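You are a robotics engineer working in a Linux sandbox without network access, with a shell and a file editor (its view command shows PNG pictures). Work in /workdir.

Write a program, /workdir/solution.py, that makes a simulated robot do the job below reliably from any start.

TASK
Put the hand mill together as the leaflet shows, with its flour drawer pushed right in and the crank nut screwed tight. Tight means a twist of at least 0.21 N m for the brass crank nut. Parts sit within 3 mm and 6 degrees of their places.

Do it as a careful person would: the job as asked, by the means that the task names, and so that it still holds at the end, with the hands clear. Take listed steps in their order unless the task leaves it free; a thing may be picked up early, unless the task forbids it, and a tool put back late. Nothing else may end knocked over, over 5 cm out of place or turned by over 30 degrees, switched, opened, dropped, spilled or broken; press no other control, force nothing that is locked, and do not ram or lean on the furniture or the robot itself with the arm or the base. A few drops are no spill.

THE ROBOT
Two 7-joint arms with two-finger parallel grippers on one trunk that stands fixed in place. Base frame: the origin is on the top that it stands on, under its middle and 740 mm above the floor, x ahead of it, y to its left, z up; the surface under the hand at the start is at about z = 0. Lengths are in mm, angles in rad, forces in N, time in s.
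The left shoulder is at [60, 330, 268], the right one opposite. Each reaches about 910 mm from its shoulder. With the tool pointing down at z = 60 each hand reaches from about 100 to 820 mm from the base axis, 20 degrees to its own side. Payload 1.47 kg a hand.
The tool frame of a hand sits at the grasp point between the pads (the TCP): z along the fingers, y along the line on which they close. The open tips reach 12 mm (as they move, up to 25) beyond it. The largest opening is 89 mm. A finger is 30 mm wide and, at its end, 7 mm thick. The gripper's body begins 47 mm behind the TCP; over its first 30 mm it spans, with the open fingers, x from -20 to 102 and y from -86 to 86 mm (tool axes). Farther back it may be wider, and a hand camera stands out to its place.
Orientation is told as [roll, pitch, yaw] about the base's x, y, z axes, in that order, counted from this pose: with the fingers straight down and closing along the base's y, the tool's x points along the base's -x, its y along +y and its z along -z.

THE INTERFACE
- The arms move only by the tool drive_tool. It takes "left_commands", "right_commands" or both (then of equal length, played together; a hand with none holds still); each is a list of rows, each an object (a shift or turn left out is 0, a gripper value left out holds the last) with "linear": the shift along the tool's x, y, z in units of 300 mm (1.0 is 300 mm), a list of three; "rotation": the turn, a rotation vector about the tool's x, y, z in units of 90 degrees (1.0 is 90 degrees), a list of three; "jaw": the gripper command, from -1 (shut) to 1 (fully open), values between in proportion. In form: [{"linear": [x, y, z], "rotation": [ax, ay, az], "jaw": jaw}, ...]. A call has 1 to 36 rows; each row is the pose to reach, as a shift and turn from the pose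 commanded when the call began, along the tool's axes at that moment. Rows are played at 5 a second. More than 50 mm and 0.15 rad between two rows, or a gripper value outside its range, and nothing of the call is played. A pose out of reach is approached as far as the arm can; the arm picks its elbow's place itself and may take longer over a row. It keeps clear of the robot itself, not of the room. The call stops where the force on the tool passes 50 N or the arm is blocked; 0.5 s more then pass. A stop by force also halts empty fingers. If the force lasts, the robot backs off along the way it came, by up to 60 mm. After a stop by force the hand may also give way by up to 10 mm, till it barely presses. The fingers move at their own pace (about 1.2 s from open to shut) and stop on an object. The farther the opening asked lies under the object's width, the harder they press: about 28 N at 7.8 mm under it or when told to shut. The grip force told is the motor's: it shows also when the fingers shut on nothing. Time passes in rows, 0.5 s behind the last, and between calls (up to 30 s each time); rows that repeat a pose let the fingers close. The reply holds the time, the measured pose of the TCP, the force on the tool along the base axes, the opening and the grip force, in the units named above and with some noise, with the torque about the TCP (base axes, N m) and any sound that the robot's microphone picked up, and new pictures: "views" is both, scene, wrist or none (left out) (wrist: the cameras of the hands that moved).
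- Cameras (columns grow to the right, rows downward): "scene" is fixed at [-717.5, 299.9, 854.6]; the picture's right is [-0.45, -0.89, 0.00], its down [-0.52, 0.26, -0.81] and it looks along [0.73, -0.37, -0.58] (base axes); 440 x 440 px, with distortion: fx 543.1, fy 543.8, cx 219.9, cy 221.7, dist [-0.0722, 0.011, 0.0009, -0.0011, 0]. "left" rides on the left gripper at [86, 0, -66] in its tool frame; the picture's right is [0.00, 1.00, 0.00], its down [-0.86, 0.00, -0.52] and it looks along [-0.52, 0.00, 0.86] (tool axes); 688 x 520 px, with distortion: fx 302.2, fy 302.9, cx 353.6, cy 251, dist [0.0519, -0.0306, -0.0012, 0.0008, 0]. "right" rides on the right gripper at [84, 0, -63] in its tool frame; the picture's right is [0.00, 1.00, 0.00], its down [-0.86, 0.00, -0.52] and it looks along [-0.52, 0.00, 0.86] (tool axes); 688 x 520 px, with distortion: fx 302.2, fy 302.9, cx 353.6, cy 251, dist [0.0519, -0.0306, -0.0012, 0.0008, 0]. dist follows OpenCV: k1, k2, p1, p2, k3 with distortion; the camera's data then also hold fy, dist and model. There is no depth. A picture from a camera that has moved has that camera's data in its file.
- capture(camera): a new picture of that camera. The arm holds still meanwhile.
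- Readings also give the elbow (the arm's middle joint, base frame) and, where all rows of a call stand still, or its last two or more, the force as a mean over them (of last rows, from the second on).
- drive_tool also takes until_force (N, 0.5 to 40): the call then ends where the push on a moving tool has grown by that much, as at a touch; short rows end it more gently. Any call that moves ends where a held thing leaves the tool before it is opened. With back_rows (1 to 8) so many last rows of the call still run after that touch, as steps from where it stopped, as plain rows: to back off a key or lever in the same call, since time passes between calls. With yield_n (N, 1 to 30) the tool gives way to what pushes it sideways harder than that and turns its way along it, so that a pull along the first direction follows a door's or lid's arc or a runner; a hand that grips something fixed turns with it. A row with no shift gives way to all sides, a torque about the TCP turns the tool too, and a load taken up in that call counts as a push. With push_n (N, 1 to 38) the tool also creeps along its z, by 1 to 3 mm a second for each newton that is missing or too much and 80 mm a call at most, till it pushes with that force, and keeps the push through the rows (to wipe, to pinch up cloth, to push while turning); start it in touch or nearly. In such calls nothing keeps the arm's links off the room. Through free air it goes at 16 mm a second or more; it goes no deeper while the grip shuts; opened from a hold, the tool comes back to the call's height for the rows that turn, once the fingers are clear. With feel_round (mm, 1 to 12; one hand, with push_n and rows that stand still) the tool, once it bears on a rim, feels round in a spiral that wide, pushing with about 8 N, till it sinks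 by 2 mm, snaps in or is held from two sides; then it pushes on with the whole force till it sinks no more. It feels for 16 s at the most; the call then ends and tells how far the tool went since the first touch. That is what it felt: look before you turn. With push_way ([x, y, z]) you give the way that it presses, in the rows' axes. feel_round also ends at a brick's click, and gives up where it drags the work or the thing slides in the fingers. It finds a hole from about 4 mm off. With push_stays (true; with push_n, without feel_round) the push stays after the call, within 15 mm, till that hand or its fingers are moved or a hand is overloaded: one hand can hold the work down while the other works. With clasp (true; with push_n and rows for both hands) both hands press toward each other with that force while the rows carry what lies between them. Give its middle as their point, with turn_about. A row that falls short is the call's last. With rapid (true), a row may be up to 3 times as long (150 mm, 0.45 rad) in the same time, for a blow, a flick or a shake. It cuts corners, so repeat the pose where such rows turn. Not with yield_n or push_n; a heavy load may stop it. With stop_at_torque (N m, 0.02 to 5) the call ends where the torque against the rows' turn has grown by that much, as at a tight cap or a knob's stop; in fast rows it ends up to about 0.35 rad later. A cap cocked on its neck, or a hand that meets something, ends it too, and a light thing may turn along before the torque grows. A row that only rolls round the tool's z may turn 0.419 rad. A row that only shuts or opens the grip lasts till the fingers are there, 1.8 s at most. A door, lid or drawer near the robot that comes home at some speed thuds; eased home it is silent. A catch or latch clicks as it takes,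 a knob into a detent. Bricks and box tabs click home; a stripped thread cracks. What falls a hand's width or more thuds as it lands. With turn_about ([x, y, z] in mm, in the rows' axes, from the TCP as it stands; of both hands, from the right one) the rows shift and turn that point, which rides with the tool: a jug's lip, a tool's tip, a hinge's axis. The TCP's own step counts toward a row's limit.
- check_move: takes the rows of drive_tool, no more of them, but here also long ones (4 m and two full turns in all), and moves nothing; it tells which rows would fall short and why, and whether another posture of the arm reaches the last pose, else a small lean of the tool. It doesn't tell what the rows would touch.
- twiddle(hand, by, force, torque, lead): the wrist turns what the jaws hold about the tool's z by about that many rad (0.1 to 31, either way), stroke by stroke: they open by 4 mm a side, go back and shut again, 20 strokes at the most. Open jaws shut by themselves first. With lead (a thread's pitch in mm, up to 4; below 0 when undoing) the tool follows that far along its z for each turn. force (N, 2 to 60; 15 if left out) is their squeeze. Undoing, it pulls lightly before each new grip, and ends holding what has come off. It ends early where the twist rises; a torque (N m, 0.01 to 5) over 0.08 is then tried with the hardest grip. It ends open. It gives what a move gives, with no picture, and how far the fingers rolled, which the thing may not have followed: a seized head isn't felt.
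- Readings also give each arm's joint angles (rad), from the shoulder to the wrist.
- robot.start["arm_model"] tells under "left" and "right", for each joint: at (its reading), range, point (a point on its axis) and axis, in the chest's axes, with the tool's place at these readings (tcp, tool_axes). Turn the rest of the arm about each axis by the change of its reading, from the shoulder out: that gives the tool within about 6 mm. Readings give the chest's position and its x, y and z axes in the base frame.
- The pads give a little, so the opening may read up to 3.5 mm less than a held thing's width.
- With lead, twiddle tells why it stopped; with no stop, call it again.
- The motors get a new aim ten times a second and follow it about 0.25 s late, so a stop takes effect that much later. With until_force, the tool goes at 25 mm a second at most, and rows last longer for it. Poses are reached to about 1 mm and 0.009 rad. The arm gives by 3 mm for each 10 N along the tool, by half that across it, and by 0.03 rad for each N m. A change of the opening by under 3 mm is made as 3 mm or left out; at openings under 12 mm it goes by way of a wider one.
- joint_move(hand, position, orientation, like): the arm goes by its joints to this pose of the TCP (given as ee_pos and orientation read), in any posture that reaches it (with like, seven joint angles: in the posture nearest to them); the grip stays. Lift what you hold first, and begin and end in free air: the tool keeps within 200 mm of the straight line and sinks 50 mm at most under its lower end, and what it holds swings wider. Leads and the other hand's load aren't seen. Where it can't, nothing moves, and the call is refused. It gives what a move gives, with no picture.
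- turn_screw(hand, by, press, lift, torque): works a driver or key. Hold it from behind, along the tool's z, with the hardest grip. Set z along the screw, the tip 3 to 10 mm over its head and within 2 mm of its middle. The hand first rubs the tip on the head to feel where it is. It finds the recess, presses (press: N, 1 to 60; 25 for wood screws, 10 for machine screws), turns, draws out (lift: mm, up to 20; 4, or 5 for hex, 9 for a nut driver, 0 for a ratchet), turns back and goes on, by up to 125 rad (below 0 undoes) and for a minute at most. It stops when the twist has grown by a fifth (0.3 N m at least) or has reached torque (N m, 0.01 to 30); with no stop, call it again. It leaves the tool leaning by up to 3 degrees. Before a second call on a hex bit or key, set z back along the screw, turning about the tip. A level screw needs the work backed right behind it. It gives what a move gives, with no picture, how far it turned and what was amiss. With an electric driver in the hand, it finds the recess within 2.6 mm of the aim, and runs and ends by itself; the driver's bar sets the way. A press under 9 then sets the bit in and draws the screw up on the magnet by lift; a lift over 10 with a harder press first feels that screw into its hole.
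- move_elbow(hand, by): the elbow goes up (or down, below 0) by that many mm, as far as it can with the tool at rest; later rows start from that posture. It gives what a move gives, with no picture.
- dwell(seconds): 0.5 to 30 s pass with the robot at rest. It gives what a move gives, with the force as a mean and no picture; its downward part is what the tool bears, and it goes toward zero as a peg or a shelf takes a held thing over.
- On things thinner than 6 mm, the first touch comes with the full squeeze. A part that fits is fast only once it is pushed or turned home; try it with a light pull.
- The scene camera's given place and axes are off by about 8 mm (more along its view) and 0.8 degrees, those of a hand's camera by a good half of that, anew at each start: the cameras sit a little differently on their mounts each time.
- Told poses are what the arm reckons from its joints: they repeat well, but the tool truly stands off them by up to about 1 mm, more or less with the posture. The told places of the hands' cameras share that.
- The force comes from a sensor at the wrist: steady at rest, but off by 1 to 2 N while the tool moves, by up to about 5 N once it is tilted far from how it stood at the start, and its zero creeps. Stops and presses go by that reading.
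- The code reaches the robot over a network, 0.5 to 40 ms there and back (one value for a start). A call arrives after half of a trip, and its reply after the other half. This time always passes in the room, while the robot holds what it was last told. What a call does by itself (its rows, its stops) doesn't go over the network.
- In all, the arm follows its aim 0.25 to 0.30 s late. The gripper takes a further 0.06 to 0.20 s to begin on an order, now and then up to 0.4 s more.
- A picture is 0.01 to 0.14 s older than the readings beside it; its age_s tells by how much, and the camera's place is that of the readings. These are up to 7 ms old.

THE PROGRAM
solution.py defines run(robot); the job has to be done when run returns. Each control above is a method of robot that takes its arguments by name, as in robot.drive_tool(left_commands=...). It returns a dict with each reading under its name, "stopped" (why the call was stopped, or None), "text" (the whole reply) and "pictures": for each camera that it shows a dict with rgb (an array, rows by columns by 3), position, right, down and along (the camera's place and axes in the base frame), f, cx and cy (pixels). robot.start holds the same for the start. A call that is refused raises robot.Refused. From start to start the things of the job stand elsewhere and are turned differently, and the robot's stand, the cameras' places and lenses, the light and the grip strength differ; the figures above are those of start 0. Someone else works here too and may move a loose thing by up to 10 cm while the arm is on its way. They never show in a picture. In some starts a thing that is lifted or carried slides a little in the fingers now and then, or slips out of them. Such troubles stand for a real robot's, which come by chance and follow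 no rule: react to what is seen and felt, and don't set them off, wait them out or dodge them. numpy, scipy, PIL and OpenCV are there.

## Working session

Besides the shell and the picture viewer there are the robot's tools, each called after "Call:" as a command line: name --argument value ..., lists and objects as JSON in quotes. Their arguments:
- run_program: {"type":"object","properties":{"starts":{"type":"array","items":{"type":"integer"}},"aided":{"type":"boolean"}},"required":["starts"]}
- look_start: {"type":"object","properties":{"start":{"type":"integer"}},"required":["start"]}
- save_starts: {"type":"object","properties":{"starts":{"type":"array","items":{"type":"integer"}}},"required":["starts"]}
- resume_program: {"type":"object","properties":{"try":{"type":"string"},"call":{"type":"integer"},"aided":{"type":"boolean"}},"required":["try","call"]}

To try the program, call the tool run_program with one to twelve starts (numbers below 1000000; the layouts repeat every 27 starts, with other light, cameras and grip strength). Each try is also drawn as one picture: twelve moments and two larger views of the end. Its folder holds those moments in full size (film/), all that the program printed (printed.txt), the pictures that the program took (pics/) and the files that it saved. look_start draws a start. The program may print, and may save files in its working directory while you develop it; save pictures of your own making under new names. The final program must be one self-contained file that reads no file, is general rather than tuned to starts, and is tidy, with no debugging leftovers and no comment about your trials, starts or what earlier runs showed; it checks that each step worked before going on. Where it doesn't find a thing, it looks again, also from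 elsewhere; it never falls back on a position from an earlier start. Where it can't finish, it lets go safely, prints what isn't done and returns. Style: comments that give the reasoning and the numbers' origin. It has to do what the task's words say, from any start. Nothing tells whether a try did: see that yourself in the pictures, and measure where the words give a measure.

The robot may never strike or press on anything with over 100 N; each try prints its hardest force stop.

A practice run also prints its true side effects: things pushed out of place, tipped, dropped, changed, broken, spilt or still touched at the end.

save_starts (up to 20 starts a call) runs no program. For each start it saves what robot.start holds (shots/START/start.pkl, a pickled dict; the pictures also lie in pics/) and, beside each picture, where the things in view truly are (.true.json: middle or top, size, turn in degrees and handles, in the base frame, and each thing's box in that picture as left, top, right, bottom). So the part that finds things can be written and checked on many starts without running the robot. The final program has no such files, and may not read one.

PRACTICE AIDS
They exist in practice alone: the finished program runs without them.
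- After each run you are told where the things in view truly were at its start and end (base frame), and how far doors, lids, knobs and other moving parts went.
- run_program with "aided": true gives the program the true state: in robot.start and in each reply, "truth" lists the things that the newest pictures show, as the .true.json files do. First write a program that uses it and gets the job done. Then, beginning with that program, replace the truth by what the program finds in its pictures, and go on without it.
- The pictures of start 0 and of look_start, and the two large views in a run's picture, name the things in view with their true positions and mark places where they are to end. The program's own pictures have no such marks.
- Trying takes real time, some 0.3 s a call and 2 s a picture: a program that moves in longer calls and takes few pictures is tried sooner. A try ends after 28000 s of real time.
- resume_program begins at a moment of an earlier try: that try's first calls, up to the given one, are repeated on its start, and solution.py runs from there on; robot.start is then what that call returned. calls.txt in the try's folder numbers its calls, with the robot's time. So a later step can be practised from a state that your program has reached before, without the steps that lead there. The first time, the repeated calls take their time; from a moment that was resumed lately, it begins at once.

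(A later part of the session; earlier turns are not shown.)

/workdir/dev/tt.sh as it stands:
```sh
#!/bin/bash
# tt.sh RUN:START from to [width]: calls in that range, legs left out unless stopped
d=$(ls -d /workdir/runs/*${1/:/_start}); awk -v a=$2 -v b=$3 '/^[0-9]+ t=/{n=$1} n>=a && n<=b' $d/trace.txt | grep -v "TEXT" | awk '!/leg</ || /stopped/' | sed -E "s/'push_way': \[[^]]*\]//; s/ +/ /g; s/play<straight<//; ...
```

```bash
cd /workdir; cat dev/src/34_find.py dev/src/36_hunt.py dev/src/32_fit.py
```

```text
# ---------------------------------------------------------------------------------------------
# Finding: where the pictures show a thing's colours
# ---------------------------------------------------------------------------------------------

def spread_out(items, count):
    return items[np.random.default_rng(0).permutation(len(items))[:count]]


class Chart:
    """A piece of the table, in layers: how well the pictures agree on a material at each place."""

    def __init__(self, views, low, high, cell):
        self.views, self.cell = views, cell
        self.xs, self.ys = (np.arange(a, b, cell) for a, b in zip(low, high))
        self.traces, self.layers = {}, {}

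    def trace(self, z):
        """For each picture: the cells of a layer that it shows, their pixels and their weight.
        Near, steep views count most."""
        if z not in self.traces:
            points, self.traces[z] = grid_points(self.xs, self.ys, z), []
            for view in self.views:
                pixels, to_eye = view.project(points), view.pose[:3, 3] - points
                weight = view.shows(points, pixels) * (400 * to_eye[..., 2] / (to_eye ** 2).sum(-1)).clip(0, 2) ** 2
                cells = np.flatnonzero(weight > 0.01)
                columns, rows = np.int32(pixels.reshape(-1, 2)[cells].round().T)
                self.traces[z].append((np.int32(cells), rows * view.sight.shape[1] + columns,
                                       np.float16(weight.flat[cells])))
        return self.traces[z]

    def layer(self, material, z):
        z = 1.5 * self.cell * round(z / (1.5 * self.cell))
        if (material, z) not in self.layers:
            total, weights = np.zeros((2, len(self.xs) * len(self.ys)), np.float32)
            for view, (cells, pixels, weight) in zip(self.views, self.trace(z)):
                shown = view.likeness(material).ravel()[pixels] / np.float32(255)
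                if material == TABLE:
                    # A place through which one picture sees the table is empty; the others may be blocked.
                    total[cells] = np.maximum(total[cells], shown * (weight > 0.03))
                else:
                    total[cells] += shown * weight
                    weights[cells] += weight
            self.layers[material, z] = (total if material == TABLE else total / (0.05 + weights)).reshape(len(self.xs), -1)
        return self.layers[material, z]

    @staticmethod
    def mean_at(layers, cells):
        """For each place, the mean of the layers at so many cells from it."""
        total = np.zeros_like(layers[0])
        rows, columns = total.shape
        for layer, (i, j) in zip(layers, cells):
            total[max(-i, 0):max(rows - i, 0), max(-j, 0):max(columns - j, 0)] += \
                layer[max(i, 0):max(rows + i, 0), max(j, 0):max(columns + j, 0)]
        return total / len(layers)

    def match(self, points, materials):
        """For each place, from 0 to 1: are the grains' top faces there, with bare table round them?"""
        order = np.argsort(-points[:, 2])
        cells, top = np.unique(np.round(points[order, :2] / self.cell).astype(int), axis=0, return_index=True)
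        heights, materials = points[order[top], 2], materials[order[top]]
        score = weights = 0
        for material in np.unique(materials):
            # A small piece of another material tells which way a thing is turned, so it counts extra.
            own = np.flatnonzero(materials == material)
            some, weight = spread_out(own, 60), len(own) ** 0.7
            score += weight * self.mean_at([self.layer(material, z) for z in heights[some]], cells[some])
            weights += weight
        corner = cells.min(0) - 5
        free = np.ones(cells.max(0) - corner + 6, np.uint8)
        free[tuple((cells - corner).T)] = 0
        filled = cv2.fillConvexPoly(np.ones_like(free), cv2.convexHull((cells - corner)[:, ::-1]), 0)
        gap = cv2.distanceTransform(free, cv2.DIST_L2, 3)
        halo = spread_out(np.argwhere((gap > 1.5) & (gap < 3.5) & (filled > 0)) + corner, 50)
        bare = self.mean_at([self.layer(TABLE, 0)] * len(halo), halo)
        some = spread_out(points, 80)
        empty = self.mean_at([self.layer(TABLE, z) for z in some[:, 2]], np.round(some[:, :2] / self.cell).astype(int))
        return (0.1 + score / weights) * (0.2 + bare) * (1 - empty) ** 3

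    def guesses(self, thing, yaws, allowed, count):
        """(score, pose) for where the thing may stand on the table, turned by one of the yaws.
        allowed: a test of places for its middle."""
        points, materials = thing.grains(0.6 * self.cell)
        middle = (points.min(0) + points.max(0)) / 2
        frames = [upright(yaw=yaw) @ upright(*-middle[:2]) for yaw in yaws]
        scores = np.array([self.match(carried(frame, points), materials) for frame in frames])
        places = grid_points(self.xs, self.ys, 0)
        scores *= allowed(places)
        found = []
        for _ in range(count):
            turn, i, j = np.unravel_index(scores.argmax(), scores.shape)
            found.append((scores[turn, i, j], pose_of(places[i, j]) @ frames[turn]))
            # The next guess has to lie elsewhere, or be turned another way.
            alike = np.abs(wrap(yaws - yaws[turn])) < 0.6
            near = np.linalg.norm(places - places[i, j], axis=-1) < 6 * self.cell
            scores[alike[:, None, None] & near] = 0
        return found


# ---------------------------------------------------------------------------------------------
# Finding a part that has fallen, and may lie any way up
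# ---------------------------------------------------------------------------------------------

def hull_mask(shape, pixels):
    mask = np.zeros(shape, np.uint8)
    return cv2.fillConvexPoly(mask, cv2.convexHull(np.int32(pixels)), 1) if len(pixels) else mask


def evidence_of(thing, view, known):
    """For each pixel, the logarithm of the odds that it shows the thing rather than the table or
    one of the known things: from -3.3 to 3.3. What lies beyond the table tells nothing."""
    def likeness(each):
        materials = {material for material, _ in each.pieces} - {HOLE}
        return np.max([view.likeness(material) for material in materials], axis=0) / np.float32(255)

    shape, background = view.table.shape, view.likeness(TABLE) / np.float32(255)
    table = hull_mask(shape, np.argwhere(cv2.erode(np.uint8(view.table), np.ones((7, 7))).T))
    for other in known:
        outlines = (view.project(outline_points([solid], 24)) for solid in placed(other.pose, other.solids))
        covered = np.max([hull_mask(shape, pixels[pixels[:, 0] > -1000]) for pixels in outlines], axis=0)
        if covered.any():
            background = np.maximum(background, cv2.dilate(covered, np.ones((5, 5))) * (0.04 + likeness(other)))
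            table |= covered
    return table * np.log((0.04 + likeness(thing)) / (0.04 + background))


def is_flat(poses):
    return np.abs(poses[:, 2, 2]) > 1 - 1e-9


class Cutout:
    """The evidence round a place, as a camera that looks straight at the place would see it."""

    def __init__(self, view, evidence, centre, reach, cell):
        eye = view.pose[:3, 3]
        camera = pose_of(eye, Rotation.align_vectors([centre - eye], [[0, 0, 1]])[0].as_matrix())
        distance, self.half = np.linalg.norm(centre - eye), int(reach / cell)
        self.to_camera, self.focal = inverse(camera), np.float32(distance / cell)
        offsets = cell * np.arange(-self.half, self.half + 1)
        plane = carried(camera, grid_points(offsets, offsets, distance))
        pixels = view.project(plane)
        self.evidence = view.sample(evidence, pixels) * view.shows(plane, pixels)

    def covered(self, poses, points):
        """For each pose, the sum of the evidence in the cells that the points cover."""
        x, y, z = np.moveaxis(np.float32(self.to_camera @ poses)[:, :3] @ points, 1, 0)
        rows, columns = (np.int32(each * self.focal / z + self.half + 0.5).clip(0, 2 * self.half) for each in (x, y))
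        cells = np.zeros((len(poses), self.evidence.size), np.float32)
        np.put_along_axis(cells, rows * len(self.evidence) + columns, 1, axis=1)
        return cells @ self.evidence.ravel()


class Hunt:
    """Finds the poses in which a thing's outlines cover most of the evidence for it."""

    def __init__(self, thing, views, known):
        self.thing, self.views, self.random = thing, views, np.random.default_rng(0)
        self.evidence = [evidence_of(thing, view, known) for view in views]
        # About 1500 grains stand for the thing; they cover about 200 cells of a cutout.
        self.spacing = 2 * (len(thing.grains(2)[0]) / 1500) ** (1 / 3)
        grains = thing.grains(self.spacing)[0]
        self.grains = np.float32(np.c_[grains, np.ones(len(grains))].T)
        self.solids = [solid for other in known for solid in placed(other.pose, other.solids)]
        self.solids.append(block(-2000, 2000, -2000, 2000, -200, 0))
        self.cutouts = self.supports = None

    def places(self):
        """Up to three places, on or near a support, at which the pictures agree on evidence."""
        x, y, _ = np.mean([view.pose[:3, 3] for view in self.views], axis=0)
        offsets, radius = np.arange(-480, 481, 6.0), self.thing.radius
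        points = np.array([grid_points(x + offsets, y + offsets, z) for z in np.arange(8, 290, 12)])
        total, weights = np.zeros((2,) + points.shape[:-1], np.float32)
        for view, evidence in zip(self.views, self.evidence):
            for layer, sums, count in zip(points, total, weights):
                pixels = view.project(layer)
                shown = view.shows(layer, pixels)
                sums += view.sample(evidence, pixels) * shown
                count += shown
        agreed = (total / np.maximum(weights, 2)).clip(0) ** 2
        # The pictures are taken from over the likeliest place.
        likely = 1 / (1 + (offsets[:, None] ** 2 + offsets ** 2) / 400 ** 2)
        scores = np.array([likely * cv2.GaussianBlur(layer, (0, 0), radius / 18) for layer in agreed]).ravel()
        order = np.argsort(-scores)[:20000]
        points, scores = points.reshape(-1, 3)[order], scores[order]
        gaps = Solids(self.solids).distance(points).min(1)
        scores *= (0 < gaps) & (gaps < 0.7 * radius)
        places, least = [], max(0.25, 0.2 * scores.max())
        while len(places) < 3 and scores.max() > least:
            places.append(points[scores.argmax()])
            scores *= np.linalg.norm(points - places[-1], axis=1) > 1.3 * radius
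        return places

    def scores(self, poses):
        """Up to 0.8 for a perfect outline. A part neither floats nor reaches into anything, and
        most parts come to rest flat on their top or foot."""
        batches = np.array_split(poses, 1 + len(poses) // 200)
        covered = np.concatenate([sum(cutout.covered(batch, self.grains) for cutout in self.cutouts) for batch in batches])
        gaps = self.supports.distance(carried(poses, outline_points(self.thing.solids))).min((1, 2))
        return covered / (700 * len(self.cutouts)) - 0.01 * np.abs(gaps) + 0.06 * is_flat(poses)

    def shaken(self, poses, by):
        """Shifted and turned at random, by about this share of the thing's size; flat poses stay flat."""
        shifts, turns = self.random.normal(0, by, (2, len(poses), 3)) * (self.random.random((2, len(poses), 1)) < 0.7)
        turns[is_flat(poses), :2] = 0
        moved = poses.copy()
        moved[:, :3, :3] = Rotation.from_rotvec(1.5 * turns).as_matrix() @ poses[:, :3, :3]
        moved[:, :3, 3] += shifts * self.thing.radius + (poses - moved)[:, :3, :3] @ self.thing.middle
        return moved

    def poses_near(self, place):
        """Many poses are tried at random; ever fewer of them, turned different ways, are improved."""
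        thing, reach = self.thing, 1.5 * self.thing.radius + 15
        self.cutouts = [Cutout(view, evidence, place, reach, 1.25 * self.spacing)
                        for view, evidence in zip(self.views, self.evidence)]
        self.supports = Solids(self.solids[-1:] + [solid for solid in self.solids if Solids([solid]).distance(place) < reach])
        turns = list(Rotation.random(1500 if thing.symmetry == 1 else 300, self.random).as_matrix())
        turns += [turn @ flip for turn in rot_z(np.arange(0, 6.2, 0.2)) for flip in (np.eye(3), DOWN[:3, :3])]
        poses = np.array([pose_of(place - turn @ thing.middle, turn) for turn in turns])
        scores = self.scores(poses)
        for count, tries, steps in ((100, 8, (0.2, 0.2, 0.15, 0.1)), (24, 12, (0.15, 0.1, 0.1, 0.06, 0.06, 0.04)),
                                    (8, 20, (0.05, 0.04, 0.03, 0.02, 0.02, 0.01))):
            order = np.argsort(-scores)
            axes = poses[order, :3, (0 if thing.symmetry == 1 else 2):3].reshape(len(order), -1)
            axes = np.c_[axes, is_flat(poses[order])]
            kept = order[~np.tril(cdist(axes, axes) < 1.2 / count ** 0.5, -1).any(1)][:count]
            poses, scores = poses[kept], scores[kept]
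            for step in steps:
                tried = self.shaken(np.repeat(poses, tries, 0), step)
                results = self.scores(tried).reshape(-1, tries)
                better = results.max(1) > scores
                poses[better] = tried.reshape(-1, tries, 4, 4)[better, results[better].argmax(1)]
                scores = np.maximum(scores, results.max(1))
        return poses[scores > max(scores.max() - 0.2, 0.05)]


# ---------------------------------------------------------------------------------------------
# Measuring: fitting the things' edges to pictures
# ---------------------------------------------------------------------------------------------

def play_of(deviations, about=np.eye(4)):
    """How far a fit may move a thing: the inverse covariance of small moves in the thing's axes.

    deviations: of the shift and the rotation vector, counted at the pose about.
    """
    turn = about[:3, :3].T
    change = np.kron(np.eye(2), turn)
    change[:3, 3:] = turn @ np.cross(about[:3, 3], np.eye(3))
    return change.T @ np.diag(np.array(deviations, float) ** -2) @ change


STANDING = [50, 50, 0.8, 0.002, 0.002, 0.05]  # in z, the told poses are true to about 1 mm
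LYING = [50, 50, 0.8, 0.02, 0.02, 0.05]
PERCHED = [3, 3, 3, 0.05, 0.05, 0.05]  # for a part that rests on the mill, but is not home
RIGID = play_of([0.2, 0.2, 0.2, 0.002, 0.002, 0.002])
NO_TURN = np.diag([0, 0, 0, 0, 0, 1e8])  # a round thing's turn cannot be seen
MOUNT = play_of([5, 5, 10, 0.01, 0.01, 0.01])  # the task's figures for the hands' cameras


class Sighting:
    """One thing in one picture: which of its edges should show, and where they do."""

    def __init__(self, view, thing, others=()):
        """others: further solids that may stand in the line of sight."""
        self.view, self.thing = view, thing
        pose, eye = self.pose, view.pose[:3, 3]
        edges = thing.edges_from(carried(inverse(pose), eye))
        points = carried(pose, edges[:, :3])
        to_eye = (eye - points) / np.linalg.norm(eye - points, axis=1, keepdims=True)
        facing = (edges[:, 3:6] @ pose[:3, :3].T * to_eye).sum(1)
        side = edges[:, 9]
        use = (side == ANY) | (side * facing > 0.03)
        use &= view.shows(points, view.project(points))
        if use.any():
            use[use] = ~Solids(placed(pose, thing.solids) + list(others)).hide(points[use], eye)
        self.edges = edges[use]

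    @property
    def pose(self):
        return self.view.tool @ self.thing.in_hand if self.thing.held else self.thing.pose

    def expected(self, pose):
        """The marks' pixels, and unit vectors across the edges there, for one pose or many."""
        places, out, along = np.split(self.edges[:, :9], 3, axis=1)
        pixels, ahead, outside = (self.view.project(carried(pose, points))
                                  for points in (places, places + 0.2 * along, places + 0.2 * out))
        across = (ahead - pixels)[..., ::-1] * [1, -1]
        across *= np.sign((across * (outside - pixels)).sum(-1, keepdims=True))
        return pixels, across / np.maximum(np.linalg.norm(across, axis=-1, keepdims=True), 1e-9)

    def contrast(self, pixels, across, offsets):
        """The change of colour per pixel across the edges, at offsets from the marks."""
        across = across[..., None, :]
        places = pixels[..., None, :] + offsets[:, None] * across
        slope = self.view.sample(self.view.smooth, places + 0.5 * across, cv2.BORDER_REPLICATE)
        slope -= self.view.sample(self.view.smooth, places - 0.5 * across, cv2.BORDER_REPLICATE)
        right_way = self.edges[:, 10, None] * slope.sum(-1) >= 0
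        return np.sqrt((slope ** 2).mean(-1)) * right_way

    def strength(self, poses):
        """For each pose, how many marks the picture would clearly show."""
        contrast = self.contrast(*self.expected(poses), np.array([-1.0, 0.0, 1.0]))
        return np.tanh(contrast.max(-1) / 14).sum(-1)

    def find(self, reach):
        """Looks for each mark up to reach pixels to either side of where it should be."""
        pixels, self.across = self.expected(self.pose)
        offsets = np.arange(-reach - 0.5, reach + 0.6, 0.5)
        contrast = self.contrast(pixels, self.across, offsets)
        left, middle, right = contrast[:, :-2], contrast[:, 1:-1], contrast[:, 2:]
        peaks = middle * ((middle > left) & (middle >= right))
        best = np.arange(len(peaks)), (peaks * np.exp(-(offsets[1:-1] / reach) ** 2)).argmax(1)
        between_samples = 0.25 * (left - right)[best] / np.minimum((left + right - 2 * middle)[best], -1e-6)
        self.found = pixels + (offsets[1:-1][best[1]] + between_samples.clip(-0.25, 0.25))[:, None] * self.across
        # The grain alone makes slopes of about 1.5 levels a pixel.
        self.weight = np.clip((peaks[best] - 2) / 6, 0, 1)

    def misses(self):
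        """In pixels, and their slopes for small moves of the thing and of the camera."""
        to_camera = inverse(self.view.pose) @ self.pose
        own = self.edges[:, :3]
        local = carried(to_camera, own)
        pixels = self.view.pixels_of(local + np.r_[np.zeros((1, 3)), 0.01 * np.eye(3)][:, None])
        misses = ((pixels - self.found) * self.across).sum(-1)
        slope = (misses[1:] - misses[0]).T / 0.01
        own_slope = slope @ to_camera[:3, :3]
        return misses[0], np.c_[own_slope, np.cross(own, own_slope), -slope, -np.cross(local, slope)]

    def agreeing(self):
        """How many marks lie where the pose puts them."""
        return ((np.abs(self.misses()[0]) < 1) & (self.weight > 0.1)).sum()


def fit(sightings, play, reaches=(5, 3, 2), calibrate=False):
    """Moves the things (and, to calibrate, the cameras) till their edges match the pictures, and
    tells the share of the marks that then agree.

    play: for each thing, how far it may move. Gauss-Newton steps, in which marks that lie far off
    count less and less as the reach of the search shrinks.
    """
    sightings = [sighting for sighting in sightings if len(sighting.edges)]
    if not sightings:
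        return 0.0
    things = list(dict.fromkeys(sighting.thing for sighting in sightings))
    mounts = {id(sighting.view.mount): sighting.view.mount for sighting in sightings}
    columns_of = dict(zip(things + list(mounts), np.arange(6 * len(things) + 6 * len(mounts)).reshape(-1, 6)))
    stiffness = block_diag(*[play[thing] + NO_TURN * (thing.symmetry == 0) for thing in things],
                           *[MOUNT if calibrate else 1e8 * RIGID] * len(mounts))
    moved = np.r_[np.zeros(6 * len(things)), np.concatenate(list(mounts.values())) * calibrate]
    for reach in reaches:
        for sighting in sightings:
            sighting.find(reach)
        for scale in (reach / 2, reach / 3, reach / 4):
            normal, pull = stiffness.copy(), stiffness @ moved
            for sighting in sightings:
                misses, slopes = sighting.misses()
                # Neighbouring marks share their errors, so one counts as if it were 1 px off.
                weight = sighting.weight / (1 + (misses / scale) ** 2) ** 2
                columns = np.r_[columns_of[sighting.thing], columns_of[id(sighting.view.mount)]]
                normal[np.ix_(columns, columns)] += slopes.T * weight @ slopes
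                pull[columns] += slopes.T * weight @ misses
            step = -np.linalg.solve(normal, pull)
            moved += step
            for key, mount in mounts.items():
                mount += step[columns_of[key]] * calibrate
            for thing in things:
                thing.move(small_move(step[columns_of[thing]]))
    return (sum(sighting.agreeing() for sighting in sightings)
            / sum(len(sighting.edges) for sighting in sightings))
```

```bash
cd /workdir/dev; ls; cat pic.py; cat data.py | head -80; ./tt.sh 040:122 556 590
```

```text
build.sh
bundle.pkl
bundle.py
col.npy
common.py
data.py
ddata.py
e.py
e1.py
e2.py
e3.py
e4.py
ed.py
evid.py
hook_aid.py
hook_bias.py
hook_body.py
hook_drop.py
hook_inject.py
hook_log.py
hook_meet.py
hook_survey.py
inj.sh
k0.py
kin0.py
lay.py
lay.txt
lay0.png
lay1.png
lg.py
mont.py
nod.py
p0.txt
p1.txt
pic.py
plot.py
rect.py
scenes0.png
scenes1.png
scenes2.png
sim.py
sim2.py
sph.py
sph2.py
src
src_t
src_v1
src_v10
src_v2
src_v3
src_v4
src_v5
src_v6
src_v7
src_v8
src_v9
t_24.py
t_8.py
t_a.py
t_aim.py
t_b.py
t_body.py
t_cal.py
t_cam.py
t_col.py
t_col2.py
t_d.py
t_d1.py
t_d2.py
t_d3.py
t_d4.py
t_dr.py
t_e.py
t_e2.py
t_f.py
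t_fing.py
t_h.py
t_hunt.py
t_hunt2.py
t_hunt3.py
t_meet.py
t_nut.py
t_on.py
t_p2.py
t_p3.py
t_p4.py
t_path.py
t_path2.py
t_plan.py
t_pr.py
t_prep.py
t_s1.py
t_sh.py
t_sh2.py
t_sh3.py
t_slid.py
t_stud.py
t_thru.py
t_top.py
t_und.py
t_wall.py
t_x.py
t_z.py
tr.sh
tri.py
truthmap.py
tt.sh
v.png
v2.png
xlib.py
import sys,glob,cv2,numpy as np,pickle
# pic.py RUN:START call...   : pictures taken at (or just after) these calls
d=glob.glob('/workdir/runs/*'+sys.argv[1].replace(':','_start'))[0]
L=pickle.load(open(d+'/log.pkl','rb')); fs=sorted(glob.glob(d+'/pics/*.png'),key=lambda f:int(f.split('/')[-1].split('_')[0]))[3:]
print(len(L),len(fs)); ims=[]
for c in map(int,sys.argv[2:]):
    k=[i for i,e in enumerate(L) if e['call']>=c][0]; print(c,L[k]['call'],L[k]['where'],fs[k][-16:])
    ims.append(cv2.resize(cv2.imread(fs[k]),None,fx=.7,fy=.7,interpolation=cv2.INTER_AREA))
while len(ims)%2 and len(ims)>1: ims.append(ims[0]*0)
cv2.imwrite('/workdir/dev/v.png',np.vstack([np.hstack(ims[i:i+2]) for i in range(0,len(ims),2)]))
from common import *
class FakeRoom: pass
_B={}
def builds(s):
    if s not in _B:
        st=pickle.load(open(f'/workdir/shots/{s%27}/start.pkl','rb')); _B[s]={n:Build(n,st) for n in('left','right')}
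    return _B[s]
MASTB=np.array(beads(0, (0, 0, 25), (0, 0, 85), 60, 2) + beads(0, (-5, 0, 110), (-170, 0, 750), 30, 22))
def load(run):
    d=glob.glob('/workdir/runs/*'+run.replace(':','_start'))[0]; s=int(d.split('start')[1])
    L=pickle.load(open(d+'/log.pkl','rb')); fs=[f for f in sorted(glob.glob(d+'/pics/*.png'),key=lambda f:int(os.path.basename(f).split('_')[0])) if not os.path.basename(f).startswith('000')]
    assert len(fs)==len(L),(run,len(fs),len(L))
    for e,f in zip(L,fs): e['file']=f; e['s']=s; e['run']=run
    return L
def view(e,mount):
    pic=dict(e['pic'],rgb=cv2.imread(e['file'])[...,::-1]); B=builds(e['s'])
    tool=told_pose(pic)@inverse(e['camera']); parts=[(MASTB[:,1:4],MASTB[:,4])]
    for n,b in B.items():
        h=np.r_[hand_spheres(max(e["opening"][n],19*bool(e["load"] and n==e["arm"]))),[(12, y, -57.5, 10) for y in range(-40, 41, 8)]]; c,r=b.spheres(e['q'][n],h)
        if n==e['arm']: c[len(LINKS):]=carried(tool,h[:,:3])
        parts.append((c,r))
    return View(pic,tool,mount,tuple(np.concatenate(a) for a in zip(*parts)))
def scene_of(e):
    """things at their true poses for this picture; the held one in hand"""
    T=mill_things(); TP=true_poses([t for t in e['all_truth'].values() if t['tilt']<3])
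    for n,p in TP.items(): T[n].pose=p
    if e['load']:
        n,ih=e['load']; th=T[n]; ih=ih.copy(); now=true_poses(e['truth']).get(n)
        if now is not None: ih=upright(z=(inverse(e['tool'])@now)[2,3]-ih[2,3])@ih
        th.in_hand=ih; th.pose=None
    return T
def sight(v,T,th):
    oth=[s for o in T.values() if o is not th and (o.pose is not None or o.held) for s in placed(v.tool@o.in_hand if o.held else o.pose,o.solids)]
    return Sighting(v,th,oth)
560 r leg<<genexpr><try_travel<bring 0 aim [ 108.2 -140.3 299.2] off [-0.5 0. 0.1] [ 2. -0. 3.] F [ 0.1 -0.8 -1.1] M [0.11 0.02 0.01] w 0.0 stopped (right hand): the held thing left the tool; the comm
# TROUBLE crank the crank slipped out of the fingers
561 r play<grip<recover<_recover2 1 aim [ 107.8 -140.6 299. ] off [0. 0. 0.] [0. 0. 0.] F [-0.1 -0.8 -1.2] M [ 0.12 -0.01 0.01] w 34.0 
562 r play<rise<recover<_recover2 3  aim [ 107.8 -140.6 329. ] off [-0.2 0.2 -0.5] [0. 0. 0.] F [ 0. -0.6 -1.5] M [0.09 0. 0. ] w 34.0 
# m check base 0.8 [-0.3 0.3 -0.6] [ 0. -0.01 -0. ]
```

```bash
cd /workdir; cat dev/src/55_plan.py dev/src/57_right.py
```

```text
# ---------------------------------------------------------------------------------------------
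# Choosing the hand and the grasp
# ---------------------------------------------------------------------------------------------
TURNS = 16  # how many ways round a round part the hand may take it
EASY = 3.5  # a plan that costs less keeps both postures well off the joints' ends
FINGER_HALF_WIDTH = 15.0
SIDES, ENDS = (4, 12), (0, 8)  # turns that close the fingers along a part's x, and along its y


class Grip:
    """A way to hold a part."""

    def __init__(self, width, opening, tips, lean, at=(0, 0), turns=range(TURNS), frame=np.eye(4)):
        """width: what the fingers close on; opening: theirs as they come; tips: their height over
        the part's foot; lean: the most that the hand may lean; turns: in 16ths of a circle; frame:
        that in which all this counts, in the part's axes."""
        self.width, self.opening, self.tips = width, opening, tips
        self.lean, self.at, self.turns, self.frame = lean, at, turns, frame
        self.release = min(opening, width + 9)

    def tool(self, turn, lean):
        """The tool's pose in the part's axes. Leaning keeps the tips' lower corner at its height."""
        tips = upright(*self.at, self.tips + FINGER_HALF_WIDTH * abs(np.sin(lean)), 2 * np.pi * turn / TURNS)
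        return self.frame @ tips @ DOWN @ pose_of(turn=rot_y(lean)) @ upright(z=-finger_reach(self.width))

    def leaves_clear(self, thing, lean, turn):
        """Whether the hand keeps off all of the part but what the fingers are meant to hold."""
        spheres, solids = hand_spheres(self.width), Solids(thing.solids)
        straight, leaning = (solids.distance(carried(self.tool(turn, each), spheres[:, :3])) - spheres[:, 3:]
                             for each in (0, lean))
        finger = spheres[:, 3] < 15
        beside = straight[finger].min(0) > 2.5
        return leaning[~finger].min() > 4 and leaning[finger][:, beside].min(initial=9) > 2.5


Plan = namedtuple("Plan", "cost arm grip grasp posture")


def equal_turns(count):
    return [upright(yaw=2 * np.pi * k / count) for k in range(count)]


def way_down(spot):
    return [raised(spot, 45), spot]


def way_along(tool):
    return [tool @ upright(z=-75), tool]


def pick_way(thing, grasp):
    """The tool's poses from where it looks at a part down to where it holds it."""
    tool = thing.pose @ grasp
    return way_along(tool) if thing.fallen else [raised(tool, max(110 - tool[2, 3], 60)), tool]


def joint_distance(a, b):
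    return np.linalg.norm((a - b) * SWEEP) / 600


class Planner:
    def __init__(self, room):
        self.room = room
        self.failed = []  # tool poses of grasps that came to nothing

    def failures(self, tool):
        return sum(is_near(tool, failed, 15, 0.5) for failed in self.failed)

    def clearance(self, arm, opening, **options):
        """For an arm that works while the other one waits."""
        return Clearance(arm, opening, other_q=self.room.other(arm).home, **options)

    def to_place(self, arm, thing, grip, grasp, way):
        """(cost, posture) for taking a held part along a way, or None."""
        clearance = self.clearance(arm, grip.release, load=placed(inverse(grasp), thing.solids),
                                   skip=[thing.name], load_skip=["base", "crank", "holder"][:2 + (thing.name == "shaft")])
        return clearance.best_posture([pose @ grasp for pose in way])

    def carry(self, thing, grips, way, turns, suits=None):
        """The arm and grasp that suit both a part's place and the way it is to go, or None.

        grips: best first. turns: those of the part that are equally good there. suits: a further
        test of the arm and its posture there. The hand leans only as far as it has to.
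        """
        best = None
        for lean in np.arange(0, 1.1, 0.2):
            for arm, grip, signed in product(self.room.arms, grips, {lean, -lean}):
                if lean < grip.lean + 0.01:
                    plans = [plan._replace(cost=plan.cost + 0.3 * grips.index(grip))
                             for plan in self.with_grip(arm, thing, grip, signed, way, turns, suits)]
                    best = min(plans + [best] * bool(best), default=None, key=first)
            if best and best.cost < EASY:
                break
        return best

    def with_grip(self, arm, thing, grip, lean, way, turns, suits):
        clearance = self.clearance(arm, grip.opening, skip=[thing.name])
        plans, places = [], {}
        for turn in grip.turns:
            grasp = grip.tool(turn, lean)
            pick = grip.leaves_clear(thing, lean, turn) and clearance.best_posture(pick_way(thing, grasp))
            failures = self.failures(thing.pose @ grasp)
            for k, turned in enumerate(turns if pick else []):
                # With an upright round part, only the hand's own turn matters.
                key = (turn, k) if thing.symmetry == 1 else (turn + k * TURNS // len(turns)) % TURNS
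                if key not in places:
                    place = self.to_place(arm, thing, grip, grasp, [pose @ turned for pose in way])
                    places[key] = place if place and (not suits or suits(arm, place[1])) else None
                if places[key]:
                    cost = pick[0] + places[key][0] + 0.5 * joint_distance(pick[1], places[key][1])
                    plans.append(Plan(cost + 1.5 * abs(lean) + 2 * failures, arm, grip, grasp, pick[1]))
        return plans

    def free_spots(self, thing, keep_off=()):
        """Poses at which a part could stand, with room for the fingers round it: first those that
        are near it and lie well for both arms. keep_off: points to stay 170 mm away from."""
        places = grid_points(np.arange(140, 660, 30.0), np.arange(-560, 561, 30.0), 0).reshape(-1, 3)
        radius = np.linalg.norm(outline_points(thing.solids)[:, :2], axis=1).max()
        gap = Solids(MAST + self.room.standing_solids([thing])).distance(places + [0, 0, 8]).min(1) - radius
        edges = self.room.table_edges
        free = (gap > 22) & ((places[:, :2] @ edges[:, :2].T + edges[:, 2]).max(1) < -radius - 30)
        for point in keep_off:
            free &= np.linalg.norm(places[:, :2] - point[:2], axis=1) > 170
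        reach = np.array([np.linalg.norm(places[:, :2] - arm.shoulder[:2], axis=1) for arm in self.room.arms])
        free &= reach.min(0) > 200
        cost = (np.maximum(np.abs(reach - 420) - 130, 0).sum(0) + 2 * np.maximum(50 - gap, 0)
                + 0.3 * np.linalg.norm(places - self.room.place_of(thing), axis=1))
        spots = []
        for place in places[free][np.argsort(cost[free])]:
            if all(np.linalg.norm(place - spot) > 70 for spot in spots):
                spots.append(place)
        yaws = np.arange(4) * np.pi / 2 + 0.4 if thing.symmetry == 1 else [0.0]
        return [upright(*spot, yaw) for spot in spots[:8] for yaw in yaws]

    def crank_stop(self, helper, axis, other_q):
        """(cost, posture, way, bearing) for a hand to lay its shut fingers into the path of the crank's
        knob, or None. It comes from the side, under the other hand, which turns above the nut."""
        clearance = Clearance(helper, 0, skip=["crank", "nut"], other_q=other_q)
        x, y = helper.shoulder[:2] - axis[:2, 3]
        best = None
        for bearing in np.arctan2(y, x) + np.radians([0, 30, -30, 60, -60, 90, -90]):
            for dip in (0.0, 0.3):
                for roll in (np.pi, np.pi / 2, -np.pi / 2, 0):
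                    # The knob passes from 59 to 81 mm out and up to 46 mm over the crank's foot,
                    # the counterweight up to 13 mm.
                    tips = axis @ upright(yaw=bearing) @ pose_of((56, 0, 33), rot_y(-np.pi / 2 - dip) @ rot_z(roll))
                    way = [tips @ upright(z=-finger_reach(0) - back) for back in (60, 0)]
                    plan = clearance.best_posture(way)
                    if plan and (best is None or plan[0] < best[0]):
                        best = (*plan, way, bearing)
            if best and best[0] < EASY / 2:
                break
        return best


# ---------------------------------------------------------------------------------------------
# A part that has fallen over: one hand takes it as it lies, the other takes it over from its top
# ---------------------------------------------------------------------------------------------
X, Y, Z = range(3)
# Where a part can be held: its width there, a point midway between the pads, and the axis along
# which they close. On a round part the same holds all round.
PINCHES = {
    "drawer": [(56, (0, y, 15), X) for y in (17, 55)] + [(78, (x, 31, 15), Y) for x in (22, -22)]
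              + [(30, (x, y, 15), Z) for x, y in ((26, 55), (-26, 55), (0, 68))],
    "bed stone": [(58, (0, 0, 12), Y), (24, (20, 0, 12), Z)],
    "runner stone": [(58, (0, 0, 12), Y), (24, (23, 0, 12), Z)],
    "casing": [(84, (0, 0, 33), Y), (66, (37, 0, 33), Z)],
    "cover": [(62, (0, 0, 3.5), Y), (84, (0, 0, 11), Y), (8, (37, 0, 11), Z)],
    "hopper": [(36, (0, 0, 7), Y)],
    "shaft": [(14.2, (0, 0, 70), Y)],
    "crank": [(16, (35, 0, 2.5), Y), (5, (35, 0, 2.5), Z), (35, (-55, 0, 7.5), Y), (15, (-55, 0, 7.5), Z),
              (25, (0, 0, 6), Y), (12, (0, 0, 6), Z), (22, (70, 0, 28), X), (22, (70, 0, 28), Y)],
    "nut": [(17.4, (0, 0, 2), Y), (29.5, (0, 0, 7.5), Y)]}


def swept_hand(grasp, shut, opening):
    """Centres and radii of the spheres of a hand as it holds, and as it comes or goes, open."""
    spheres = np.concatenate([hand_spheres(shut)] + [hand_spheres(opening) - [0, 0, back, 0] for back in (0, 20, 40, 60)])
    return carried(grasp, spheres[:, :3]), spheres[:, 3] + 3 * (spheres[:, 3] > 10)


def gaps_between(one, other):
    return cdist(one[0], other[0]) - one[1][:, None] - other[1]


def can_stand_up(thing, grip, grasp):
    """Whether the hand itself can put the part down upright. The shaft cannot stand."""
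    centres, radii = swept_hand(grasp, grip.width, grip.release)
    return thing.name != "shaft" and grasp[2, 2] < -np.cos(0.85) and (centres[:, 2] - radii).min() > 0.5


class Righting:
    def __init__(self, planner, thing, grips):
        """grips: for each arm, those with which it may take over, best first."""
        self.planner, self.room, self.thing = planner, planner.room, thing
        self.takes = {arm: [(0.4 * rank + 3 * abs(lean), grip, grip.tool(turn, lean),
                             swept_hand(grip.tool(turn, lean), grip.width, grip.opening))
                            for rank, grip in enumerate(grips[arm]) for turn, lean in product(grip.turns, (0, 0.2, -0.2))
                            if abs(lean) <= grip.lean and grip.leaves_clear(thing, lean, turn)] for arm in grips}

    def takes_from(self, giver, pinch, give):
        """(cost, grip, grasp) for which the second hand keeps off the first. Pads square a part
        one way only, so they should cross: the first pair then tells what the second cannot."""
        giving = swept_hand(give, pinch.width, pinch.release)
        return ((cost + 5 * abs(give[:3, 1] @ grasp[:3, 1]), grip, grasp)
                for cost, grip, grasp, taking in self.takes[self.room.other(giver)] if gaps_between(giving, taking).min() > 3.5)

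    def pinches(self):
        """(cost, grip, grasps) for each side from which a hand may come down on a pinch. The
        grasps begin with the one that has the pinch best inside the pads."""
        thing, found = self.thing, []
        level = np.arctan2(thing.pose[2, 1], thing.pose[2, 0])
        spins = [np.eye(4)] if thing.symmetry == 1 else upright(yaw=level) @ equal_turns(TURNS)
        offsets = sorted(product((0, 7, -7, 12, -12), (12, 8, 5, 2)), key=lambda offset: abs(offset[0]) - offset[1])
        for width, point, axis in PINCHES[thing.name]:
            grip = Grip(width, min(width + 20, OPEN), 0, 0)
            for spin, angle, flip in product(spins, np.arange(24) * np.pi / 12, (0, np.pi)):
                frame = spin @ pose_of(point, np.roll(np.eye(3), axis - Y, 0) @ rot_y(angle) @ rot_z(flip))
                _, roll, down = (thing.pose @ frame)[2, :3]
                if down < -0.5 and abs(roll) < 0.45:
                    lever = np.linalg.norm(frame[:3, 3] - thing.middle)
                    found.append((1.5 * tilt_of(thing.pose @ frame) + 2 * abs(roll) + lever / 50, grip,
                                  [frame @ upright(side, 0, depth - finger_reach(width)) for side, depth in offsets]))
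        return sorted(found, key=first)

    def fits(self, arm, grip, grasp):
        """Whether the hand keeps off the table and the rest of the part, and the part can then be stood up."""
        centres, radii = swept_hand(grasp, grip.width + 4, grip.opening)
        return ((Solids(self.thing.solids).distance(centres) - radii[:, None]).min() > 0.8
                and (carried(self.thing.pose, centres)[:, 2] - radii).min() > 1.5
                and (can_stand_up(self.thing, grip, grasp) or any(self.takes_from(arm, grip, grasp))))

    def plan(self):
        """For taking the part as it lies, or None."""
        thing, plans = self.thing, []
        for (cost, grip, grasps), arm in product(self.pinches(), self.room.arms):
            if len(plans) > 10:
                break
            rank, grasp = next(((k, each) for k, each in enumerate(grasps) if self.fits(arm, grip, each)), (0, None))
            clearance = self.planner.clearance(arm, grip.opening, skip=[thing.name])
            pick = grasp is not None and clearance.best_posture(pick_way(thing, grasp))
            if pick:
                total = cost + 0.05 * rank + pick[0] + 2 * self.planner.failures(thing.pose @ grasp)
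                plans.append(Plan(total, arm, grip, grasp, pick[1]))
        return min(plans, key=first, default=None)

    def meeting_places(self, giver):
        """(cost, the part's pose, grip, grasp) for random meetings before the chest that both arms reach."""
        give, taker, found = inverse(self.thing.in_hand), self.room.other(giver), []
        takes = sorted(self.takes_from(giver, giver.hold, give), key=first)[:8]
        for turn in Rotation.random(2500, giver.random).as_matrix() if takes else []:
            cost, grip, take = takes[giver.random.integers(len(takes))]
            pose = pose_of(giver.random.uniform([200, -220, 160], [540, 220, 480]), turn)
            tools = pose @ give, pose @ take
            # No hand points up much, and the arms do not cross.
            if max(tool[2, 2] for tool in tools) < 0.4 and (tools[0] - tools[1])[1, 2] * giver.shoulder[1] < 0:
                cost += sum(arm.strain(arm.postures(tool @ upright(z=-30))).min(initial=np.inf)
                            for arm, tool in zip((giver, taker), tools))
                # Should the part fall, then best from low down.
                found.append((cost + pose[2, 3] / 300, pose, grip, take))
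        return sorted(found, key=first)[:80]

    def meetings(self, giver):
        """(the giver's posture, the other arm's plan) for handing the held part over, best first."""
        thing, taker, give = self.thing, self.room.other(giver), inverse(self.thing.in_hand)
        loaded = self.planner.clearance(giver, giver.hold.release, load=placed(thing.in_hand, thing.solids))
        for cost, pose, grip, take in self.meeting_places(giver):
            giving = loaded.best_posture(way_along(pose @ give)[::-1])
            taking = giving and self.planner.clearance(taker, grip.opening, skip=[thing.name]).best_posture(way_along(pose @ take))
            if taking:
                gaps = gaps_between(giver.spheres(giving[1], hand_spheres(giver.opening)),
                                    taker.spheres(taker.posture_near(taking[1], pose @ take), hand_spheres(grip.opening)))
                if min(gaps[:len(LINKS)].min(), gaps[:, :len(LINKS)].min()) > 45:
                    yield giving[1], Plan(cost, taker, grip, take, taking[1])
```

```bash
cd /workdir/dev; cat tt.sh; cat hook_log.py; cat t_hunt3.py; grep -n "TROUBLE" -A14 ../runs/040_start122/printed.txt | tail -70 | cut -c1-200
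```

```text
#!/bin/bash
# tt.sh RUN:START from to [width]: calls in that range, legs left out unless stopped
d=$(ls -d /workdir/runs/*${1/:/_start}); awk -v a=$2 -v b=$3 '/^[0-9]+ t=/{n=$1} n>=a && n<=b' $d/trace.txt | grep -v "TEXT" | awk '!/leg</ || /stopped/' | sed -E "s/'push_way': \[[^]]*\]//; s/ +/ /g; s/play<straight<//; s/\{'until_force': [0-9.]+\}//; s/ t=[0-9.]+//" | cut -c1-${4:-200}


# ======================= dev hooks (not in the final program) =======================
import pickle as _pickle, sys as _sys, time as _time, traceback as _tb
np.set_printoptions(suppress=True, precision=2, linewidth=160)
LOG = []
TRUTH = {}
class _Robot:
    def __init__(self, robot):
        self._r = robot; self.start = robot.start; self.Refused = robot.Refused; self.n = 0; self.pics = 0
        self._note(robot.start)
    def _note(self, reply):
        for t in reply.get("truth") or []: TRUTH[t["name"]] = t
    def __getattr__(self, name):
        def f(**k):
            self.n += 1
            try:
                r = getattr(self._r, name)(**k)
            except self.Refused as e:
                print(f"  [{self.n}] {name} REFUSED {e}"); raise
            self._note(r)
            self.last = r
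            return r
        return f
TRACE = open("trace.txt", "w")
_call = Arm.call
def _call2(self, control, aim, **k):
    try:
        return _call(self, control, aim, **k)
    finally:
        r = self.robot.last
        opts = {a: b for a, b in k.items() if not a.endswith("commands") and a not in ("hand", "position", "orientation", "like")}
        rows = k.get(self.name + "_commands", [])
        off = six_of(inverse(aim) @ self.tool)
        known = ("text", "truth", "pictures", "arm_model", "t", "stopped")
        extra = {a: b for a, b in r.items() if not a.startswith(("left_", "right_", "chest", "stopped ", "left joints", "right joints")) and a not in known}
        stop = (r.get("stopped") or "").replace("the force on the tool changed by as much as was asked; the commanded pose now lies on the row's line, as far along as the tool got", "touch")
        fr = _sys._getframe(1); chain = []
        while fr and len(chain) < 4 and fr.f_code.co_name != "run":
            chain.append(fr.f_code.co_name); fr = fr.f_back
        print(self.robot.n, f"t={r.get('t')}", self.name[0], "<".join(chain), len(rows), opts or "", "aim", aim[:3, 3].round(1), "off", off[:3].round(1), (off[3:] * 1000).round(), "F", self.force, "M", self.moment, "w", self.opening, stop, extra or "", file=TRACE, flush=True)
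        if "push_n" in k or control == "twiddle": print("   TEXT", " | ".join(l for l in r["text"].splitlines() if not l.startswith(("left_", "right_", "chest", "truth")))[:900], file=TRACE, flush=True)
Arm.call = _call2
_print = print
def print(*a, **k):
    if "file" in k or not QUIET or a[0] in ("cpu", "TROUBLE") or str(a[0]).startswith(("Not done", "Also")): _print(*a, **k)
    if "file" not in k: _print("#", *a, file=TRACE, flush=True)
QUIET = True
_look = Arm.look
def _look2(self):
    r = self.robot.capture(camera=self.name); pic = r["pictures"][self.name]
    self.robot.pics += 1
    fr = _sys._getframe(1)
    LOG.append(dict(call=self.robot.n, arm=self.name, where=fr.f_code.co_name, line=fr.f_lineno, pic={k: v for k, v in pic.items() if k != "rgb"}, png=cv2.imencode(".png", np.asarray(pic["rgb"], np.uint8))[1] if SAVE_PICS else None,
                    truth=r.get("truth"), all_truth=dict(TRUTH), q={a.name: a.q for a in self.room.arms}, opening={a.name: a.opening for a in self.room.arms}, tool=self.tool, camera=self.camera,
                    mount=self.mount.copy(), poses={n: t.pose for n, t in self.room.things.items()}, load=self.load and (self.load.name, self.load.in_hand)))
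    return self.view_of(pic)
Arm.look = _look2
SAVE_PICS = False
_measure = Room.measure
def _measure2(self, views, thing, *a, **k):
    before = thing.pose, thing.in_hand
    share = _measure(self, views, thing, *a, **k)
    who = _sys._getframe(1).f_code.co_name
    if who not in ("locate", "find_perched", "locate_fallen"):
        d = six_of(thing.in_hand @ inverse(before[1]) if thing.held else inverse(before[0]) @ thing.pose)
        print("  m", who, thing.name, round(float(share), 2), d[:3].round(1), d[3:].round(2))
    return share
Room.measure = _measure2
def _truth_err(thing):
    t = [t for t in TRUTH.values() if TRUE_NAMES.get(t["name"], ("",))[0] == thing.name]
    if not t or thing.pose is None: return None
    c = carried(thing.pose, -np.array(TRUE_NAMES[t[0]["name"]][1], float))
    return f"""err {(c - t[0]["centre"]).round()} tilt {round(np.degrees(np.arccos(np.clip(thing.pose[2, 2], -1, 1))))}/{t[0]["tilt"]}"""
_find = Room.find
def _find2(self, things, *a, **k):
    try: return _find(self, things, *a, **k)
    finally:
        for th in things: print("  found", th.name, None if th.pose is None else th.pose[:3, 3].round(), _truth_err(th))
Room.find = _find2
_recover = Job.recover
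def _recover2(self, step, lost):
    try: return _recover(self, step, lost)
    finally:
        for th in set(lost) - {None}: print("TROUBLE", "-> ", th.name, None if th.pose is None else th.pose[:3, 3].round(), _truth_err(th), "call", self.room.robot.n)
Job.recover = _recover2
TRUE_NAMES={'hand mill base':('base',(0,20,-49)),'flour drawer':('drawer',(0,-20,-20)),'grey bed stone':('bed stone',(0,0,-12)),'beige runner stone':('runner stone',(0,0,-20)),
 'stone casing':('casing',(0,0,-33)),'mill cover':('cover',(0,0,-13.5)),'blue hopper':('hopper',(0,0,-30)),'drive shaft':('shaft',(0,0,-72)),'mill crank':('crank',(-4.5,0,-23)),
 'brass crank nut':('nut',(0,0,-8.5)),'mill leaflet':('leaflet',(0,0,-132.5)),'shaft holder':('holder',(0,0,-20))}
def true_poses(truth):
    out={}
    for t in truth:
        if t['name'] in TRUE_NAMES:
            n,o=TRUE_NAMES[t['name']]
            p=upright(*t['centre'],np.radians(t['yaw']))@upright(*o)
            if abs(p[2,3])<1.1: p[2,3]=0
            out[n]=p
    return out
_run = run
def run(robot):
    t = _time.process_time()
    rb = _Robot(robot)
    try:
        _run(rb)
    except Exception:
        _tb.print_exc(file=TRACE); _print(_tb.format_exc().splitlines()[-1])
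    finally:
        _pickle.dump(LOG, open("log.pkl", "wb"))
        print("cpu", round(_time.process_time() - t), "calls", rb.n, "pics", rb.pics, "MB", __import__("resource").getrusage(0).ru_maxrss // 1000)
from t_hunt2 import *
only=sys.argv[1].split(',') if len(sys.argv)>1 else None
_pl=Hunt.places
def pl(self):
    t=time.time(); P=_pl(self); print('   places',[(p-C).round() for p in P],round(time.time()-t,1),end=''); return P
Hunt.places=pl
for r,n,es,t,T in list(cases(RUNS,'close'))+list(cases(RUNS+['024:3','024:6'],'dropped')):
    if only and n not in only: continue
    th=T[n]; vs=[view(e,e['mount']) for e in es]; R=room_of(T); th.fallen=True; C=np.array(t['centre'])
    print(r,'close' if 'close' in es[0] else 'far',n,t['tilt'],end=''); t0=time.time(); sh=R.locate_fallen(th,vs)
    print(' ->',round(sh,2),th.pose is not None and (tilt_deg(th.pose),(centre_of(th,th.pose)-C).round(1)),round(time.time()-t0,1),'s')
1:TROUBLE drawer the drawer slipped out of the fingers
2:TROUBLE ->  drawer [ -12. -137.  216.] err [-210. -331.  206.] tilt 0/90 call 59
3:TROUBLE drawer the drawer is not where it was
4:TROUBLE ->  drawer [188. 205.  31.] err [ 0. -0.  1.] tilt 89/90 call 93
5:TROUBLE drawer the fingers did not get round the drawer
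6:TROUBLE ->  drawer [188. 204.  31.] err [  4. -13.  -0.] tilt 90/90 call 153
7:TROUBLE drawer there is no free way for the drawer
8:TROUBLE drawer the drawer slipped out of the fingers
9:TROUBLE ->  drawer [417. 359.   0.] err [-1. -0.  0.] tilt 0/0 call 262
10:TROUBLE shaft the shaft slipped out of the fingers
11:TROUBLE ->  shaft [ 456. -424.    7.] err [ 0. -1. -0.] tilt 90/90 call 474
12:TROUBLE crank the crank slipped out of the fingers
13:TROUBLE ->  crank [ 108. -140.  273.] err [-17.  18. 119.] tilt 0/180 call 659
14:TROUBLE crank cannot find the crank
15:TROUBLE ->  crank [ 108. -140.  273.] err [-17.  18. 119.] tilt 0/180 call 763
16:TROUBLE crank cannot find the crank
17:TROUBLE ->  crank [ 108. -140.  273.] err [-17.  18. 119.] tilt 0/180 call 874
18:TROUBLE crank cannot find the crank
19:TROUBLE ->  crank [ 108. -140.  273.] err [-17.  18. 119.] tilt 0/180 call 986
20:TROUBLE crank cannot find the crank
21:TROUBLE ->  crank [ 108. -140.  273.] err [-17.  18. 119.] tilt 0/180 call 1081
22:TROUBLE crank cannot find the crank
23-Not done: crank, nut (cannot find the crank).
24-cpu 242 calls 1086 pics 314 MB 1754
```

```bash
cd /workdir/dev; python3 pic.py 040:122 563 565 567 569
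```

```text
314 314
563 564 look_round cs/618_right.png
565 566 look_round cs/620_right.png
567 568 look_round cs/622_right.png
569 570 look_round cs/624_right.png
```

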